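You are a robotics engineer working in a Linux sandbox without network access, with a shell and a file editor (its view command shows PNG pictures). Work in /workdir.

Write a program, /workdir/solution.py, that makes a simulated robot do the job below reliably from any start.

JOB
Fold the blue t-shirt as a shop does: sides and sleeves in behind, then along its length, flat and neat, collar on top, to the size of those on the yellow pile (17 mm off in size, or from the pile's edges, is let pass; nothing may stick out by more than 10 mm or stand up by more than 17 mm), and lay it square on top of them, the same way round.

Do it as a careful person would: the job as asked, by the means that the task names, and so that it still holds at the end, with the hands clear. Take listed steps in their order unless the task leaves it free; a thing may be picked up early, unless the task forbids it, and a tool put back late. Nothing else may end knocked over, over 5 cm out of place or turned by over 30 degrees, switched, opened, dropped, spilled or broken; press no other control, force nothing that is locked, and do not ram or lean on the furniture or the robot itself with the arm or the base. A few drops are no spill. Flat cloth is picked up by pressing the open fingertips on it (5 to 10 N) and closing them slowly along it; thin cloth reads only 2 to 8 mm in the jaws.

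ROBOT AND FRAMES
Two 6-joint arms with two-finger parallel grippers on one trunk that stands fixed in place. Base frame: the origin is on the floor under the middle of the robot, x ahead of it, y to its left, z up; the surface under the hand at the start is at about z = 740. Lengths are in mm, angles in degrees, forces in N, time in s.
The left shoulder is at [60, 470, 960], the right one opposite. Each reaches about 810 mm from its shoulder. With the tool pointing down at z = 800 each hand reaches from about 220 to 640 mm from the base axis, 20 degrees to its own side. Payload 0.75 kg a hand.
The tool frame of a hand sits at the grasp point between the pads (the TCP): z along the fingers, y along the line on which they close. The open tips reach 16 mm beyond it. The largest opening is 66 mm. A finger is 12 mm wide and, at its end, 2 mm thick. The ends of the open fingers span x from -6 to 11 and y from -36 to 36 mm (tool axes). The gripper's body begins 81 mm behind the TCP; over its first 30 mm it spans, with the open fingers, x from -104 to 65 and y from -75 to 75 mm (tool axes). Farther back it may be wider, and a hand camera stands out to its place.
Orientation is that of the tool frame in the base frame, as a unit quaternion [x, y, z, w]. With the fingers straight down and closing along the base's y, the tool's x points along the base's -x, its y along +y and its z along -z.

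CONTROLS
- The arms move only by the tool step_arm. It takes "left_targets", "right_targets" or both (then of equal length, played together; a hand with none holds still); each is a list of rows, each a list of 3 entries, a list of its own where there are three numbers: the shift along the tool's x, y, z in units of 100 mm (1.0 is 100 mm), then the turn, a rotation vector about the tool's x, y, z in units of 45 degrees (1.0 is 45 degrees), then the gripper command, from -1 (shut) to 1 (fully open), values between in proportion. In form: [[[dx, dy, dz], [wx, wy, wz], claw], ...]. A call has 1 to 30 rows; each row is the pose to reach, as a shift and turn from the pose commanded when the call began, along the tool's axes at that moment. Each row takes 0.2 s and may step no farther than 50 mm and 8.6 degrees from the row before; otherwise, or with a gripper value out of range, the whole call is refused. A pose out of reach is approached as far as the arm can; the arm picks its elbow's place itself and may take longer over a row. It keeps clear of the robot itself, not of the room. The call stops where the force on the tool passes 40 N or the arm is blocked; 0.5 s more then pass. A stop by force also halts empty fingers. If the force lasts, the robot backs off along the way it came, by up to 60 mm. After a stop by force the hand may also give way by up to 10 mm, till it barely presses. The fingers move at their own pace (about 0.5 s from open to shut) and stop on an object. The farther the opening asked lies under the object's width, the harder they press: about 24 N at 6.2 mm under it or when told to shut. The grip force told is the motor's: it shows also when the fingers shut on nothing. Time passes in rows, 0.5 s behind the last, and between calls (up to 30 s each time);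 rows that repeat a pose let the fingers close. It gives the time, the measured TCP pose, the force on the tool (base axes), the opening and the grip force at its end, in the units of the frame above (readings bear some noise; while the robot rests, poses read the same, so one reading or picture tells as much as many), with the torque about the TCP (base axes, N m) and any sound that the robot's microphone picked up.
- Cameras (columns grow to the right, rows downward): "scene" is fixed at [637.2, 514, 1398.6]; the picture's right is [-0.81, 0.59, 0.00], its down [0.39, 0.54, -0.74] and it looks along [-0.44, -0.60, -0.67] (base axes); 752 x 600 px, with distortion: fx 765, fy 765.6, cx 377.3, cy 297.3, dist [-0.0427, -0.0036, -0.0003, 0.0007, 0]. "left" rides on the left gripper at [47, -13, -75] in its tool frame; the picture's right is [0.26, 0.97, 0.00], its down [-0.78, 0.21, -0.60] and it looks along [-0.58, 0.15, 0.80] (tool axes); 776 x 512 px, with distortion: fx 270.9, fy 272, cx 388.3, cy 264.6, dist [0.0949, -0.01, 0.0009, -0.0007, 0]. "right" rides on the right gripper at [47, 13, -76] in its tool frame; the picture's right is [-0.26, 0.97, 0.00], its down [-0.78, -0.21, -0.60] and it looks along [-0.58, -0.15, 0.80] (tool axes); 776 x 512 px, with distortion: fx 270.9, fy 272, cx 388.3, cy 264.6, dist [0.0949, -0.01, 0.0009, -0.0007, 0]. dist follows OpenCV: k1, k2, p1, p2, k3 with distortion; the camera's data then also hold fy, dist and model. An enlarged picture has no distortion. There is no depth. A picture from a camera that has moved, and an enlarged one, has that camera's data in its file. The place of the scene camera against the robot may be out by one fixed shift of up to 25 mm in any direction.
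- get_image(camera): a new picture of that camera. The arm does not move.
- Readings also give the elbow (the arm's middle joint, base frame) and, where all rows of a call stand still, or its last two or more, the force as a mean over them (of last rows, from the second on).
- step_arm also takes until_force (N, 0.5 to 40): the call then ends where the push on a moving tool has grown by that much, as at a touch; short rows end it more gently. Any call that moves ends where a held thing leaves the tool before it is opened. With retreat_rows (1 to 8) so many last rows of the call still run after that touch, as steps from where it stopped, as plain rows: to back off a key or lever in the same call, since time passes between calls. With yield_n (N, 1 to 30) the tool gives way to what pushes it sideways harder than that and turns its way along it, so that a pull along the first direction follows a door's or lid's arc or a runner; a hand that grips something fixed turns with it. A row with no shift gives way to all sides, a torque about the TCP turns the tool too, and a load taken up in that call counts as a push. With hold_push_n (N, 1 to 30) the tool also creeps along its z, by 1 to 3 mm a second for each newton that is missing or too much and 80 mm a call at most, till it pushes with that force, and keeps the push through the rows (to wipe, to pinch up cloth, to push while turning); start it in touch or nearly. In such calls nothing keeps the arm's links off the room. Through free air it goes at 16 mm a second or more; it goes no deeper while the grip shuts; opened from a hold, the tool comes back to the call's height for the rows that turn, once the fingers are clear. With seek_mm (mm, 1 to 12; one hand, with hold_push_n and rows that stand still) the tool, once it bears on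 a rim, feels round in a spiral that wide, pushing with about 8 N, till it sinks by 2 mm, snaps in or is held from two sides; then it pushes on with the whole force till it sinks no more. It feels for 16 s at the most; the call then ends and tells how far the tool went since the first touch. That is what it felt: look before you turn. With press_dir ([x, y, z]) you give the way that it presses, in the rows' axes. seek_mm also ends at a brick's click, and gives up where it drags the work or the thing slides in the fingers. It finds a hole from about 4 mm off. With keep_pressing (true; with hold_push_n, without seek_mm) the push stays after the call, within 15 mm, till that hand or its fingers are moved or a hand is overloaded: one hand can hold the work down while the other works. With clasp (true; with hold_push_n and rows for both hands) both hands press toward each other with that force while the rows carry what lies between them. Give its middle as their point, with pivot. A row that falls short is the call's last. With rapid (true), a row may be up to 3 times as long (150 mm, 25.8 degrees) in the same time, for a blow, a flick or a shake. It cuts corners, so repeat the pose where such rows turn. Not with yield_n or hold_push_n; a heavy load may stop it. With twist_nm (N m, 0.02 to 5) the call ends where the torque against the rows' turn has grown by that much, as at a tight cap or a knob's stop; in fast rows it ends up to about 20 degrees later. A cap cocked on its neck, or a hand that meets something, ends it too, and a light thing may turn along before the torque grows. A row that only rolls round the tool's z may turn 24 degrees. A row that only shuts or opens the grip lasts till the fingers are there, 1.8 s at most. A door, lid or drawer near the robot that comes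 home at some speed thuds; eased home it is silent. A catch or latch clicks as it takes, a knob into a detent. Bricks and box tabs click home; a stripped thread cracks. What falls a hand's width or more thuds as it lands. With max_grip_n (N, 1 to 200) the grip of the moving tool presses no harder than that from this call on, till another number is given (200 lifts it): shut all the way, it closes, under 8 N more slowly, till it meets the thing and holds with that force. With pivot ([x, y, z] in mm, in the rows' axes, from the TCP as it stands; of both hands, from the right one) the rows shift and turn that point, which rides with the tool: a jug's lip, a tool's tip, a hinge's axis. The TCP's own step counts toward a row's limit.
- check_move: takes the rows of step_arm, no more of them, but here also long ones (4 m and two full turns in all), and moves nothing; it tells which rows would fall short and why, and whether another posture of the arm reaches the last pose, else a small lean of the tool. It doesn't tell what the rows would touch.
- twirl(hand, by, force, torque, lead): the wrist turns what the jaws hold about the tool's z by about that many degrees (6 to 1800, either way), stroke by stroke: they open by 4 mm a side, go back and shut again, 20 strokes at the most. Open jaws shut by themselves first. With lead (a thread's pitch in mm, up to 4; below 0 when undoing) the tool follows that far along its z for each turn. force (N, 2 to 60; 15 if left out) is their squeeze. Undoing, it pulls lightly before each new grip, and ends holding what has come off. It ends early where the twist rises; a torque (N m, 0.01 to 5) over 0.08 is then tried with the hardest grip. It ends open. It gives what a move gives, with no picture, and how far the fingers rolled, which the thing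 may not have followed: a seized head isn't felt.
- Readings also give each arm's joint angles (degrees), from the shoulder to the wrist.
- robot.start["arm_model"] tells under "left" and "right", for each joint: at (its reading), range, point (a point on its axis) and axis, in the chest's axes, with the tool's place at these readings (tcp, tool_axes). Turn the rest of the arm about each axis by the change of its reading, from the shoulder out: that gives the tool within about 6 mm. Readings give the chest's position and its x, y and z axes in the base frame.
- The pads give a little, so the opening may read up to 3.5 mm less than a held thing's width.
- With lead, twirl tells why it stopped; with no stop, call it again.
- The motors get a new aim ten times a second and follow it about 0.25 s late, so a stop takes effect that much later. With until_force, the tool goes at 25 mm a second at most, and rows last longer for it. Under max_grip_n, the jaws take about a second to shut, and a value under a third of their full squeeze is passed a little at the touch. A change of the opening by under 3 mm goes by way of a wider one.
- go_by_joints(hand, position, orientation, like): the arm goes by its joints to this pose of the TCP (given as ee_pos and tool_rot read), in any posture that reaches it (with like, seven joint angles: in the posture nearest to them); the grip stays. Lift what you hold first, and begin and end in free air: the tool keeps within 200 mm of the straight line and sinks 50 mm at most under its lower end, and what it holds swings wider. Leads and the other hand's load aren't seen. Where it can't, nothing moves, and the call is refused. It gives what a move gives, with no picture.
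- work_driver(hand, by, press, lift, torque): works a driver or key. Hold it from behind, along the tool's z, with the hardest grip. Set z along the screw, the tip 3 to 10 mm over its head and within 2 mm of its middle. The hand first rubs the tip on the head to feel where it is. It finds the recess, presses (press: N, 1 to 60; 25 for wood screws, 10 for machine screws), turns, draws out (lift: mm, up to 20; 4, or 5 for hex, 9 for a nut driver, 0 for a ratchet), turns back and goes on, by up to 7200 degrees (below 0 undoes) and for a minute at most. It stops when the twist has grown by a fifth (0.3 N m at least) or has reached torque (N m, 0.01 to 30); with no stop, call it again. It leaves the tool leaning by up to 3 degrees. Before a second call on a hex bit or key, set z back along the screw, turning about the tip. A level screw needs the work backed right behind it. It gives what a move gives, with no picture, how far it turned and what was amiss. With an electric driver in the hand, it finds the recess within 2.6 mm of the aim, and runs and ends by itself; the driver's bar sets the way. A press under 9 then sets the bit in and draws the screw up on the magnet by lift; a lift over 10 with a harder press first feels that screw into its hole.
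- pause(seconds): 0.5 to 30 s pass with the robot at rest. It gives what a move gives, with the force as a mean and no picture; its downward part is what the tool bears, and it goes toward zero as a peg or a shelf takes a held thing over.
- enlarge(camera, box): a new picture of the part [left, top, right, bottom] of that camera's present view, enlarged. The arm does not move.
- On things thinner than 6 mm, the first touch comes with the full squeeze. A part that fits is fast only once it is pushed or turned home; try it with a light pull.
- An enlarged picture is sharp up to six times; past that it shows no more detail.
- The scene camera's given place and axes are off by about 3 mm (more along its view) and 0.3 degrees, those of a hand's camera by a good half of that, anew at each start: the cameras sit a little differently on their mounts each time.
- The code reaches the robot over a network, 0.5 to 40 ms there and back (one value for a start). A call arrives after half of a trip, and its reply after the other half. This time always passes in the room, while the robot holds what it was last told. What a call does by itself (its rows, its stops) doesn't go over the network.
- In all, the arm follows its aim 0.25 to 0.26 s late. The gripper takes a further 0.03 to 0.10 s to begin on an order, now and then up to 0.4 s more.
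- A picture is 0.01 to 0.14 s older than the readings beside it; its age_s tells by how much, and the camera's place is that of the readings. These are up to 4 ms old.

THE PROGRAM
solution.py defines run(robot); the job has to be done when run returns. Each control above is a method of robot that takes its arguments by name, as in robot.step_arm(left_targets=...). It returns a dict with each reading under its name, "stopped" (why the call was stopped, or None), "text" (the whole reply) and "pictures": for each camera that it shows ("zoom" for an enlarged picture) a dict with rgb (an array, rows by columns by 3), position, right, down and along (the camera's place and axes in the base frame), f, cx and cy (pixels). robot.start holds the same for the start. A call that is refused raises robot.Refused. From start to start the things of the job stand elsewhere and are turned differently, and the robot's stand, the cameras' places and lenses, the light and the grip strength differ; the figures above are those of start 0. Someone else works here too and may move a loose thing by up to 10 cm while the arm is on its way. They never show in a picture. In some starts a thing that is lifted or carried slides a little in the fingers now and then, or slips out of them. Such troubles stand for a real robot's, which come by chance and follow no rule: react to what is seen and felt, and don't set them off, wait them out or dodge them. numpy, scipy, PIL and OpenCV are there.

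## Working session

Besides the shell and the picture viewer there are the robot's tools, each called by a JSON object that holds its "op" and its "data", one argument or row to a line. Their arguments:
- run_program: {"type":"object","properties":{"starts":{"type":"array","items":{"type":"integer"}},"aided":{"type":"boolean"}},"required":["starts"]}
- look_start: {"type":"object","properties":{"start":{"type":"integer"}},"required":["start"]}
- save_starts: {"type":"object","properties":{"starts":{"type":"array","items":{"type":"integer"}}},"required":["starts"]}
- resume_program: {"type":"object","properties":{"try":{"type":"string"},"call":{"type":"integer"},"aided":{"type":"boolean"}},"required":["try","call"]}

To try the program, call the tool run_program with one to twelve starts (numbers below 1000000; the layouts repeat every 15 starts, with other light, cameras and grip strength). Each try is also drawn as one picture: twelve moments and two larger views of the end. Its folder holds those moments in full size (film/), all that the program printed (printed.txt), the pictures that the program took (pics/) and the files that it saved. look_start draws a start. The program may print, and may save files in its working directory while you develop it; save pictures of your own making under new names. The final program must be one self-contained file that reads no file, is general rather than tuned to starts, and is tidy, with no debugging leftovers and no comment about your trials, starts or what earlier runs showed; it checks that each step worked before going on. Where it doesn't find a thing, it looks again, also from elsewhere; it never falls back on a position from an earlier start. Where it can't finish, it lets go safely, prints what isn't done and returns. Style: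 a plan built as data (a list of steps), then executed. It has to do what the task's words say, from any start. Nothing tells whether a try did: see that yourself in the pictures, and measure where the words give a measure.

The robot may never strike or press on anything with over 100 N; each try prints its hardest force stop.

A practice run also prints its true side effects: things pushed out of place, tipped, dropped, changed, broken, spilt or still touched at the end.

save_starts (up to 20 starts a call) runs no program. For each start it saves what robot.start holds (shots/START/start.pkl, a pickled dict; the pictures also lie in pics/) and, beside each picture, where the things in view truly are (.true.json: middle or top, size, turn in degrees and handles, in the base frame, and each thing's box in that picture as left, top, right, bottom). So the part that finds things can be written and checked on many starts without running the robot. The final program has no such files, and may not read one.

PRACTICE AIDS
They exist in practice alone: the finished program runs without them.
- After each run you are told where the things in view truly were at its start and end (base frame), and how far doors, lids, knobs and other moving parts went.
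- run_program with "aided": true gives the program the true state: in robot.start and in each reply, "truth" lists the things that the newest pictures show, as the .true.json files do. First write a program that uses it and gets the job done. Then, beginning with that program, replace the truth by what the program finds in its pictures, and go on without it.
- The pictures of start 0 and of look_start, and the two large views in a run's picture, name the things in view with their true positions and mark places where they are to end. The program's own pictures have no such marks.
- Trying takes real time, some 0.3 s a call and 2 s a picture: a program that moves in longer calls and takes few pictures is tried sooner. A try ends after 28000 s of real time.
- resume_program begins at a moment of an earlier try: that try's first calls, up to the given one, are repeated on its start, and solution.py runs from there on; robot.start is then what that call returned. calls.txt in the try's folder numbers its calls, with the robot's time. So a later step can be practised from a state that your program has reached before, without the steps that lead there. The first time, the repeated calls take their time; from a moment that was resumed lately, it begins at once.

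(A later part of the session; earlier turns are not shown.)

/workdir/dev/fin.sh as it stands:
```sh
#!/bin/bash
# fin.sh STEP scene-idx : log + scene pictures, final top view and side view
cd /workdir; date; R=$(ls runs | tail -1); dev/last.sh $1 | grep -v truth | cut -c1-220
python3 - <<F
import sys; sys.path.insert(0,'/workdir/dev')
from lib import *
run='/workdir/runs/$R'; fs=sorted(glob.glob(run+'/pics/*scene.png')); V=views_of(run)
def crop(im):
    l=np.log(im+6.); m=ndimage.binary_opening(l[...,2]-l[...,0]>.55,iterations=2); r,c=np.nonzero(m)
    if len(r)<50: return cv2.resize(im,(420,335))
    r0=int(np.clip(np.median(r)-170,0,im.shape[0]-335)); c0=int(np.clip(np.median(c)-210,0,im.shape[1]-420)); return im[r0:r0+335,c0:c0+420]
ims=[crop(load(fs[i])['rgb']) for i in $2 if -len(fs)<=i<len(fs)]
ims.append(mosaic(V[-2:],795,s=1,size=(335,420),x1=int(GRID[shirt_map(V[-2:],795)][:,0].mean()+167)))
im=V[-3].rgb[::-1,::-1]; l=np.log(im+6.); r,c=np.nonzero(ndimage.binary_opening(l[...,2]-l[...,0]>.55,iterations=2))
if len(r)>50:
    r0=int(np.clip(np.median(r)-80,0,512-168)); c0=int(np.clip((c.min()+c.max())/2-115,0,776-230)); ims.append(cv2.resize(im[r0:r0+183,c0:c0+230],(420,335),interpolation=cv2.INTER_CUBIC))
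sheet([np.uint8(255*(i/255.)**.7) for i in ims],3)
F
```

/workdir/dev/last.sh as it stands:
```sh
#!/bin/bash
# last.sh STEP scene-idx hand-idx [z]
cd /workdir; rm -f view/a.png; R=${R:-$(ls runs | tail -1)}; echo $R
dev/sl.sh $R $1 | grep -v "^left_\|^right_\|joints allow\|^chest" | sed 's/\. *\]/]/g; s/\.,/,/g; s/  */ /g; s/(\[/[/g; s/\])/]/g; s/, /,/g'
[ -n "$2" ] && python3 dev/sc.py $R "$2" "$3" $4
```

{"op": "resume_program", "data": {
  "try": "090_start7",
  "call": 166,
  "aided": true
}}

```text
start 7: the program ran to its end; ended at 343 s after 31 calls; force stops 0; side effects: tee pile was pushed out of place; picture: runs/098_start7/film.png
truly, at the start (base frame, mm): blue t-shirt middle [423.0, 50.0, 768.0], its own corners (two of the hem, then the upper outer ends) [[493.0, 16.0, 742.0], [396.0, 16.0, 741.0], [459.0, 129.0, 741.0], [460.0, 83.0, 777.0]], the middle of its top edge [447.0, 87.0, 769.0], 22% lying open; folded yellow t-shirt middle [399.0, 338.0, 771.0], turned -90.0 degrees; folded yellow t-shirt middle [409.0, 341.0, 750.0], turned -93.0 degrees; red tape gun middle [539.0, -306.0, 769.0], turned 10.0 degrees
truly, at the end (base frame, mm): blue t-shirt middle [415.0, 21.0, 754.0], its own corners (two of the hem, then the upper outer ends) [[480.0, -38.0, 751.0], [468.0, 75.0, 742.0], [491.0, 90.0, 741.0], [466.0, 27.0, 744.0]], the middle of its top edge [542.0, 39.0, 742.0], 30% lying open; brown carton left wall middle [345.0, -455.0, 749.0], turned to 2.0 degrees (shut 90.0, open 0.0); brown carton left bottom flap middle [255.0, -455.0, 749.0], turned to 0.0 degrees (shut 90.0, open 0.0); brown carton left top flap middle [435.0, -455.0, 749.0], turned to 0.0 degrees (shut 90.0, open 0.0); red tape gun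 middle [539.0, -306.0, 769.0], turned 10.0 degrees; folded yellow t-shirt middle [400.0, 246.0, 771.0], turned -90.0 degrees; brown carton middle [345.0, -490.0, 742.0], turned -90.0 degrees; brown carton front bottom flap middle [251.0, -490.0, 742.0], turned to 0.0 degrees (shut 90.0, open 0.0); brown carton front top flap middle [439.0, -490.0, 742.0], turned to 0.0 degrees (shut 90.0, open 0.0); folded yellow t-shirt middle [409.0, 247.0, 750.0], turned -93.0 degrees
truly, parts that move: brown carton left wall turns from 90 (shut) to 0 (open) degrees: 2 at the start, 2 to 2 on the way, 2 at the end; brown carton left bottom flap turns from 90 (shut) to 0 (open) degrees: 0 at the start, 0 to 0 on the way, 0 at the end; brown carton left top flap turns from 90 (shut) to 0 (open) degrees: 0 at the start, 0 to 0 on the way, 0 at the end; brown carton front bottom flap turns from 90 (shut) to 0 (open) degrees: 0 at the start, 0 to 0 on the way, 0 at the end; brown carton front top flap turns from 90 (shut) to 0 (open) degrees: 0 at the start, 0 to 0 on the way, 0 at the end; brown carton back top flap turns from 90 (shut) to 0 (open) degrees: 0 at the start, 0 to 0 on the way, 0 at the end; light switch rocker turns from -7 (shut) to 7 (open) degrees: 7 at the start, 7 to 7 on the way, 7 at the end
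x: the shirt is shorter than it should be
```

```bash
cd /workdir && dev/fin.sh wide "[0,1,2,3,4,5,-1]"
```

```text
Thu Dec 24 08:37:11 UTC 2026
098_start7
===== wide call 1 t 286.3
pinch miss {left: [-1.7,-2.7,5.5],right: [ 0.9,3.1,10.1]}
widths [7,7.1]
peek pinched [[395,67,746],[397,-32,750]] [[[241,-8,742],[248,55,746],[533,106,741],[508,-3,741]],[602,39,743],778] [[400,246],-90)]
peek roll0 [[524,68,898],[525,-37,898]] [[[484,-22,742],[495,64,745],[522,94,741],[504,20,755]],[613,40,742],924] [[400,246],-90)]
widths [6.6,7]
peek roll1 [[535,71,908],[535,-35,906]] [[[519,-24,742],[514,72,753],[523,87,745],[517,29,765]],[616,43,742],933] [[400,246],-90)]
widths [6.6,7]
peek roll2 [[438,73,867],[439,-37,870]] [[[513,-35,747],[498,72,741],[520,95,741],[496,29,742]],[599,32,742],892] [[400,246],-90)]
widths [6.6,7]
peek roll3 [[344,69,793],[348,-34,794]] [[[481,-38,750],[474,76,742],[498,92,741],[473,25,744]],[553,36,743],821] [[400,246],-90)]
widths [6.5,7]
peek roll4 [[329,70,758],[328,-36,760]] [[[469,-41,752],[466,74,742],[489,88,741],[462,24,744]],[537,32,744],786] [[400,246],-90)]
widths [6.6,7]
STOP None ["right hand out of reach,approached as far as the arm can: row 12 (row 12: the arm cant take that pose from this posture; short by 25 mm and 7 degrees)"]
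SETBACK the shirt is shorter than it should be
peek setback [[ 406,57,1108],[ 331,-302,1075]] [[[480,-38,751],[468,75,742],[491,90,741],[466,27,744]],[542,39,742],776] [[400,246],-90)]
```

View /workdir/view/a.png

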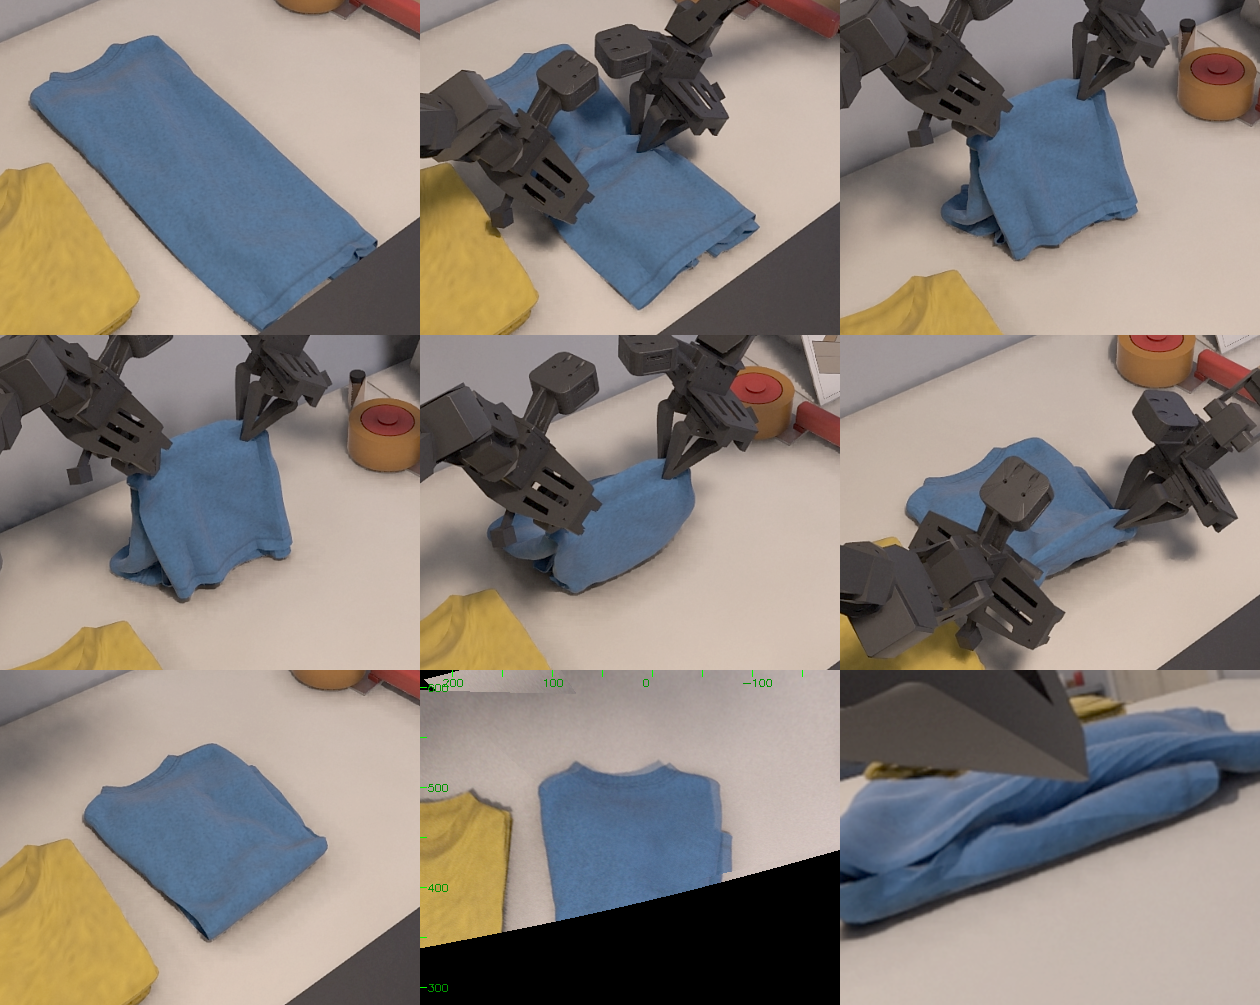

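```bash
cd /workdir; wc -l src/*.py; cat src/a_geometry.py src/b_arms.py
```

```text
  191 src/a_geometry.py
  165 src/b_arms.py
  257 src/c_vision.py
  194 src/d_skills.py
  341 src/e_steps.py
   71 src/f_plan.py
 1219 total
"""Fold the blue t-shirt and lay it on the yellow pile. Lengths in mm, angles in degrees."""
import itertools

import cv2
import numpy as np
from scipy import ndimage
from scipy.spatial.transform import Rotation, Slerp
import json, pickle, time  #dbg
LOG = open('log.txt', 'w')  #dbg
np.set_printoptions(precision=1, suppress=True, linewidth=200)  #dbg
def log(*a): print(__import__('re').sub(r'(\.\d)\d+', r'\1', ' '.join(map(str, a)).replace('np.float64', '')) if a[0] != '  look' else ' '.join(map(str, a)), file=LOG, flush=True)  #dbg

HANDS = ("left", "right")
OTHER = {"left": "right", "right": "left"}
SIDE = {"left": 1, "right": -1}
SHOULDER = {hand: np.array([60.0, 470.0 * SIDE[hand], 960.0]) for hand in HANDS}
MIRROR = {"left": np.array([-1, 1, 1, -1, 1, -1]), "right": np.ones(6)}
UPPER_ARM, FOREARM, HAND_LENGTH, ELBOW_KINK = 305.9, 300.0, 199.7, 11.3
FINGERS_DOWN = np.diag([-1.0, 1.0, -1.0])
OPEN, SHUT = 66.0, 0.0
GRIPPER_BODY = np.array([*itertools.product((-36, 36), (-76, 76), (-81, -111)),
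                         *itertools.product((-104, 65), (-30, 30), (-81, -111))], float)
FINGERTIP, GRIP_DEPTH = 16.0, 12.0
PACKET = np.array([226.0, 186.0])
PILE_HEIGHT = 42.0
P = {}  #dbg
TABLE, STAND_FACE, STAND_TOP = 740.0, 190.0, 835.0
UP = np.array([0.0, 0.0, 1.0])


class Setback(Exception):
    """A step did not give what the next one needs."""


class OutOfReach(Setback):
    """The arm could not follow its rows."""


# ---------------------------------------------------------------- geometry

def wrap(angle, period=360):
    return (angle + period / 2) % period - period / 2


def heading(angle):
    return np.array([np.cos(np.radians(angle)), np.sin(np.radians(angle))])


def angle_of(vector):
    return float(np.degrees(np.arctan2(vector[1], vector[0])))


def length(vector):
    return float(np.linalg.norm(vector))


def at(point, z):
    return np.array([point[0], point[1], z], float)


def about(axis, angle):
    """Rotation about the x (0), y (1) or z (2) axis."""
    c, s = heading(angle)
    i, j = (axis + 1) % 3, (axis + 2) % 3
    matrix = np.eye(3)
    matrix[i, i], matrix[i, j], matrix[j, i], matrix[j, j] = c, -s, s, c
    return matrix


def turn_between(first, second):
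    return float(np.degrees(np.arccos(np.clip((np.trace(first.T @ second) - 1) / 2, -1, 1))))


def tool(yaw=0.0, lean=0.0, toward=None):
    """Fingers down and turned by yaw, then leaned so that the tips point to the bearing toward."""
    toward = yaw if toward is None else toward
    return about(2, toward) @ about(1, -lean) @ about(2, yaw - toward) @ FINGERS_DOWN


def sideways(hand, ahead, yaw, lean, roll):
    """Fingers pointing in at a strip of cloth from the hand's own side; at a roll of 90 one lies under the other."""
    return tool(ahead - SIDE[hand] * yaw, lean) @ about(2, SIDE[hand] * roll)


def bearing(hand, point):
    return angle_of(np.asarray(point)[:2] - SHOULDER[hand][:2])


def links(q):
    """The frames of an arm's six links."""
    angles = (q[0], q[1] + ELBOW_KINK - 90, q[2] - ELBOW_KINK, q[3], q[4], q[5])
    return list(itertools.accumulate(map(about, (2, 1, 1, 0, 1, 0), angles), np.matmul))


def joint_axes(q):
    return np.array([frame[:, axis] for frame, axis in zip(links(q), (2, 1, 1, 0, 1, 0))])


def forward(hand, q):
    _, upper, fore, _, _, last = links(q)
    point = SHOULDER[hand] + UPPER_ARM * upper[:, 0] + FOREARM * fore[:, 0] + HAND_LENGTH * last[:, 0]
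    return point, np.column_stack([-last[:, 2], last[:, 1], last[:, 0]])


def stretch(hand, point, axes):
    """Distance from the shoulder to the wrist."""
    return length(point - HAND_LENGTH * axes[:, 2] - SHOULDER[hand])


def inverse(hand, point, axes, roll=0.0):
    """Joint angles for a tool pose, with the forearm's roll nearest to the given one."""
    wrist = point - HAND_LENGTH * axes[:, 2] - SHOULDER[hand]
    d = min(length(wrist), UPPER_ARM + FOREARM - 1)
    rise = angle_of((length(wrist[:2]), wrist[2]))
    rise += np.degrees(np.arccos((UPPER_ARM ** 2 + d ** 2 - FOREARM ** 2) / (2 * UPPER_ARM * d)))
    bend = np.degrees(np.arccos((d ** 2 - UPPER_ARM ** 2 - FOREARM ** 2) / (2 * UPPER_ARM * FOREARM)))
    fore = about(2, angle_of(wrist)) @ about(1, bend - rise)
    m = fore.T @ np.column_stack([axes[:, 2], axes[:, 1], -axes[:, 0]])
    q4, q5 = angle_of((-m[2, 0], m[1, 0])), angle_of((m[0, 0], length(m[1:, 0])))
    if abs(wrap(q4 - roll)) > 90:
        q4, q5 = wrap(q4 + 180), -q5
    rest = (about(0, q4) @ about(1, q5)).T @ m
    return np.array([angle_of(wrist), 90 - ELBOW_KINK - rise, bend + ELBOW_KINK, q4, q5, angle_of(rest[1:, 1])])


def roll_limit(q):
    """A nearly straight wrist tilts sideways only by spinning the forearm; this much of that is allowed."""
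    bent, sideways = np.abs(q[4] * heading(q[3]))
    return 3 * bent + 6 * max(0.0, sideways - 15)


def with_roll(hand, point, q, roll):
    """Joint angles near q with the given roll of the forearm: the tool stays on the point and tilts a little."""
    excess = wrap(q[3] - roll)
    q = np.r_[q[:3], roll, q[4] * heading(excess)[0], wrap(q[5] + excess)]
    for _ in range(5 if excess else 0):
        q[:3] = inverse(hand, point, forward(hand, q)[1])[:3]
    return q


def easy_inverse(hand, point, axes):
    q = inverse(hand, point, axes)
    return with_roll(hand, point, q, np.clip(q[3], -roll_limit(q), roll_limit(q)))


def joint_path(hand, start, poses):
    """Joint angles along tool poses; the wrist turns over only where it cannot keep its usual posture."""
    path = [start] + [easy_inverse(hand, *pose) for pose in poses]
    if np.abs(np.diff(path, axis=0)[:, 3:]).max() < 45:
        return path
    path = [start]
    for point, axes in poses:
        last = path[-1]
        q = inverse(hand, point, axes, last[3])
        roll = last[3] + wrap(q[3] - last[3]) * q[4] ** 2 / (q[4] ** 2 + 8 ** 2)
        q = with_roll(hand, point, q, np.clip(roll, -165, 165))
        path.append(np.r_[q[:5], np.clip(last[5] + wrap(q[5] - last[5]), -165, 165)])
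    return path


def reaches(hand, point, axes, limit=570.0):
    body = point + GRIPPER_BODY @ axes.T
    if not 170 < stretch(hand, point, axes) < limit or np.any((body[:, 0] < STAND_FACE) & (body[:, 2] < STAND_TOP)):
        return False
    q = inverse(hand, point, axes)
    return -98 < q[1] < 69 and abs(q[3]) < min(80, roll_limit(q) + 1) and -98 < q[4] < 119 and abs(q[5]) < 165


def leaned(hand, point, axes, least=0, limit=570.0):
    """The given tool axes, leaned away from the shoulder, and swivelled if need be, no more than it takes to reach."""
    frame = about(2, bearing(hand, point))
    for swivel, lean in itertools.product((0, 12, -12, 24, -24, 36, -36), range(least, 100, 2)):
        tilted = frame @ about(1, -lean) @ frame.T @ about(2, swivel) @ axes
        if reaches(hand, point, tilted, min(596, limit + max(0, lean - 40) * 0.6)):
            return tilted
    raise Setback(f"the {hand} hand does not reach {np.round(point)}")


def pinch_axes(hand, tips, closing=None, slack=0.7, least=0):
    """Tool axes that put both fingertips level on a spot, closing as nearly as may be along the given bearing."""
    natural = bearing(hand, tips)
    wanted = natural if closing is None else natural + wrap(closing - 90 - natural, 180)
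    choices = sorted(itertools.product(range(-90, 91, 5), range(least, 53, 4)), key=lambda c: abs(c[0]) + slack * c[1])
    for limit in (560, 585):
        for swivel, lean in choices:
            axes = tool(wanted + swivel, lean)
            point = tips - FINGERTIP * axes[:, 2]
            if reaches(hand, point - 8 * UP, axes, limit) and reaches(hand, point + 70 * UP, axes, limit + 10):
                return axes
    raise Setback(f"the {hand} hand cannot pinch at {np.round(tips)}")


# ---------------------------------------------------------------- motion

class Arms:
    """Both arms, moved in true poses: the joints' zero errors are taken out of aims and readings."""

    ROW_TIME, ROW_SHIFT, ROW_TURN = 0.2, 46.0, 7.8

    def __init__(self, robot):
        self.robot = robot
        self.reading = robot.start
        self.zero = {hand: np.zeros(6) for hand in HANDS}
        self.sent = {hand: self.read_joints(hand) for hand in HANDS}
        self.jaws = {hand: OPEN for hand in HANDS}
        self.truth = None; self.t0 = time.time()  #dbg

    def read_joints(self, hand):
        return np.delete(self.reading[hand + "_joint angles"], 2) * MIRROR[hand]

    def read_pose(self, hand):
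        axes = Rotation.from_quat(self.reading[hand + "_tool_rot"]).as_matrix()
        return np.array(self.reading[hand + "_ee_pos"], float), axes

    def pose(self, hand):
        return forward(hand, self.read_joints(hand) + self.zero[hand])

    def place(self, hand):
        return self.pose(hand)[0]

    def aim(self, hand):
        return forward(hand, self.sent[hand] + self.zero[hand])

    def lift_force(self, hand):
        return self.reading[hand + "_ft_force"][2]

    def holds(self, hand):
        return self.jaws[hand] == SHUT and self.reading[hand + "_width"] > 0.7

    def command(self, control, **arguments):
        try:
            self.reading = control(**arguments)
        except self.robot.Refused as refusal:
            raise Setback(f"the robot refused a move: {refusal}") from refusal

    def go_by_joints(self, hand, q):
        point, axes = forward(hand, q)
        self.command(self.robot.go_by_joints, hand=hand, position=point.tolist(),
                     orientation=Rotation.from_matrix(axes).as_quat().tolist(),
                     like=np.insert(q * MIRROR[hand], 2, 0).tolist())
        self.sent[hand] = q
        if length(self.place(hand) - self.aim(hand)[0]) > 60:
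            self.sent[hand] = self.read_joints(hand)
            log('go_by_joints stopped', hand, self.reading['stopped'])  #dbg
            raise Setback("a move was stopped")

    def take_aim(self, hand):
        """Make the robot's commanded pose a known one: the place where the hand stands."""
        self.sent[hand] = inverse(hand, *self.read_pose(hand), self.read_joints(hand)[3])
        try:
            self.go_by_joints(hand, self.sent[hand])
        except Setback:
            pass
            log('take_aim refused', hand)  #dbg

    def play(self, tracks):
        """Send rows of (true joint angles, opening) for one hand or both."""
        for first in range(0, len(next(iter(tracks.values()))), 30):
            chunk = {hand: track[first:first + 30] for hand, track in tracks.items()}
            targets = {}
            for hand, track in chunk.items():
                origin, frame = forward(hand, self.sent[hand])
                targets[hand + "_targets"] = rows = []
                for q, jaws in track:
                    point, axes = forward(hand, q - self.zero[hand])
                    turn = Rotation.from_matrix(frame.T @ axes).as_rotvec(degrees=True)
                    rows.append([(frame.T @ (point - origin) / 100).tolist(), (turn / 45).tolist(),
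                                 float(np.clip(2 * jaws / OPEN - 1, -1, 1))])
            self.command(self.robot.step_arm, **targets)
            for hand, track in chunk.items():
                self.sent[hand], self.jaws[hand] = track[-1][0] - self.zero[hand], track[-1][1]
                log('  t=%.1f r=%.0f #%d' % (self.reading['time'], time.time() - self.t0, self.robot._n), hand[0], self.aim(hand)[0].round(), 'err', self.place(hand) - self.aim(hand)[0], 'rot %.0f' % turn_between(self.pose(hand)[1], self.aim(hand)[1]), 'w', self.reading[hand + '_width'], 'F', self.reading[hand + '_ft_force'], 'q', track[-1][0].round())  #dbg
            stopped = self.reading["stopped"]
            if stopped or "out of reach" in self.reading["text"]:
                log('STOP', stopped, [l for l in self.reading['text'].splitlines() if 'row' in l])  #dbg
                for hand in chunk:
                    self.take_aim(hand)
                raise Setback("a move was stopped") if stopped else OutOfReach("a move fell short")

    def follow(self, paths, speed, jaws=None, rest=0, ease=True):
        """Run along finely sampled joint paths together, at about the given speed."""
        costs = []
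        for hand, path in paths.items():
            poses = [forward(hand, q - self.zero[hand]) for q in path]
            costs.append([max(length(b[0] - a[0]) / min(self.ROW_SHIFT, speed * self.ROW_TIME),
                              turn_between(a[1], b[1]) / self.ROW_TURN, np.abs(v - u).max() / 16, 1e-4)
                          for a, b, u, v in zip(poses, poses[1:], path, path[1:])])
        along = np.r_[0, np.cumsum(np.max(costs, axis=0))]
        ramp = 3.0 if ease and along[-1] > 2 else 1.0
        for count in itertools.count(1):
            pace = np.minimum(1, np.minimum(np.arange(1, count + 1), np.arange(count, 0, -1)) / ramp)
            if pace.sum() >= along[-1]:
                break
        marks = np.cumsum(pace) / pace.sum()
        tracks = {}
        for hand, path in paths.items():
            start = self.jaws[hand]
            end = start if jaws is None else jaws[hand] if isinstance(jaws, dict) else jaws
            track = [(np.array([np.interp(mark * along[-1], along, joint) for joint in np.transpose(path)]),
                      start + (end - start) * mark) for mark in marks]
            tracks[hand] = track[:-1] + [(track[-1][0], end)] * (1 + rest)
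        self.play(tracks)

    def swing(self, goals, speed=240, **how):
        """Go to {hand: (point, axes)} with all joints turning evenly."""
        for hand, goal in goals.items():
            if abs(self.read_joints(hand)[3]) > 90 or abs(self.read_joints(hand)[3] - self.sent[hand][3]) > 60:
                self.go_by_joints(hand, easy_inverse(hand, *goal) - self.zero[hand])
        for last_try in (False, True):
            try:
                return self.follow({hand: np.linspace(self.sent[hand] + self.zero[hand], easy_inverse(hand, *goal), 40)
                                    for hand, goal in goals.items()}, speed, **how)
            except OutOfReach:
                if last_try:
                    raise
                for hand, goal in goals.items():
                    self.go_by_joints(hand, easy_inverse(hand, *goal) - self.zero[hand])

    def trace(self, stations, speed=180, **how):
        """Go in straight lines through a list of {hand: (point, axes)}."""
        paths = {}
        for hand in stations[0]:
            stops, poses = [self.aim(hand)] + [station[hand] for station in stations], []
            for (p0, a0), (p1, a1) in zip(stops, stops[1:]):
                parts = np.linspace(0, 1, 21)[1:]
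                poses += zip(p0 + np.outer(parts, p1 - p0), Slerp([0, 1], Rotation.from_matrix([a0, a1]))(parts).as_matrix())
            paths[hand] = joint_path(hand, self.sent[hand] + self.zero[hand], poses)
        self.follow(paths, speed, **how)

    def shifted(self, shifts):
        return {hand: (self.aim(hand)[0] + shift, self.aim(hand)[1]) for hand, shift in shifts.items()}

    def trued(self, goals):
        """Aims that make up for the joints' present lag and sag."""
        return {hand: (point + self.aim(hand)[0] - self.place(hand), axes) for hand, (point, axes) in goals.items()}

    def shift(self, shifts, speed=150, **how):
        self.trace([self.shifted(shifts)], speed, **how)

    def settle(self, points, rounds=1):
        """Make up for the joints' friction and sag."""
        for _ in range(rounds):
            misses = {hand: point - self.place(hand) for hand, point in points.items()}
            if max(map(length, misses.values())) > 3:
                self.shift(misses)

    def look(self, hand):
        reply = self.robot.get_image(camera=hand)
        for t in reply.get('truth') or []:  #dbg
            if t['name'].startswith('blue'): self.truth = t; log('  truth', {k: t[k] for k in ('own_corners', 'neck', 'lies_open', 'top_z')})  #dbg
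        log('  look', hand, self.robot._n, json.dumps([self.read_joints(hand).tolist(), self.zero[hand].round(2).tolist()]))  #dbg
        return View(hand, reply["pictures"][hand], self.read_joints(hand), self.zero[hand])

def peek(arms, tag):  #dbg
    R = arms.robot.get_image(camera='scene').get('truth') or []  #dbg
    log('peek', tag, [fingertips(arms, h).round() for h in HANDS], *[[t.get(k) for k in ('own_corners', 'neck', 'top_z')] for t in R if t['name'].startswith('blue')], [(t['centre'][:2], t['yaw']) for t in R if 'yellow' in t['name'] and t['centre'][2] > 760])  #dbg
```

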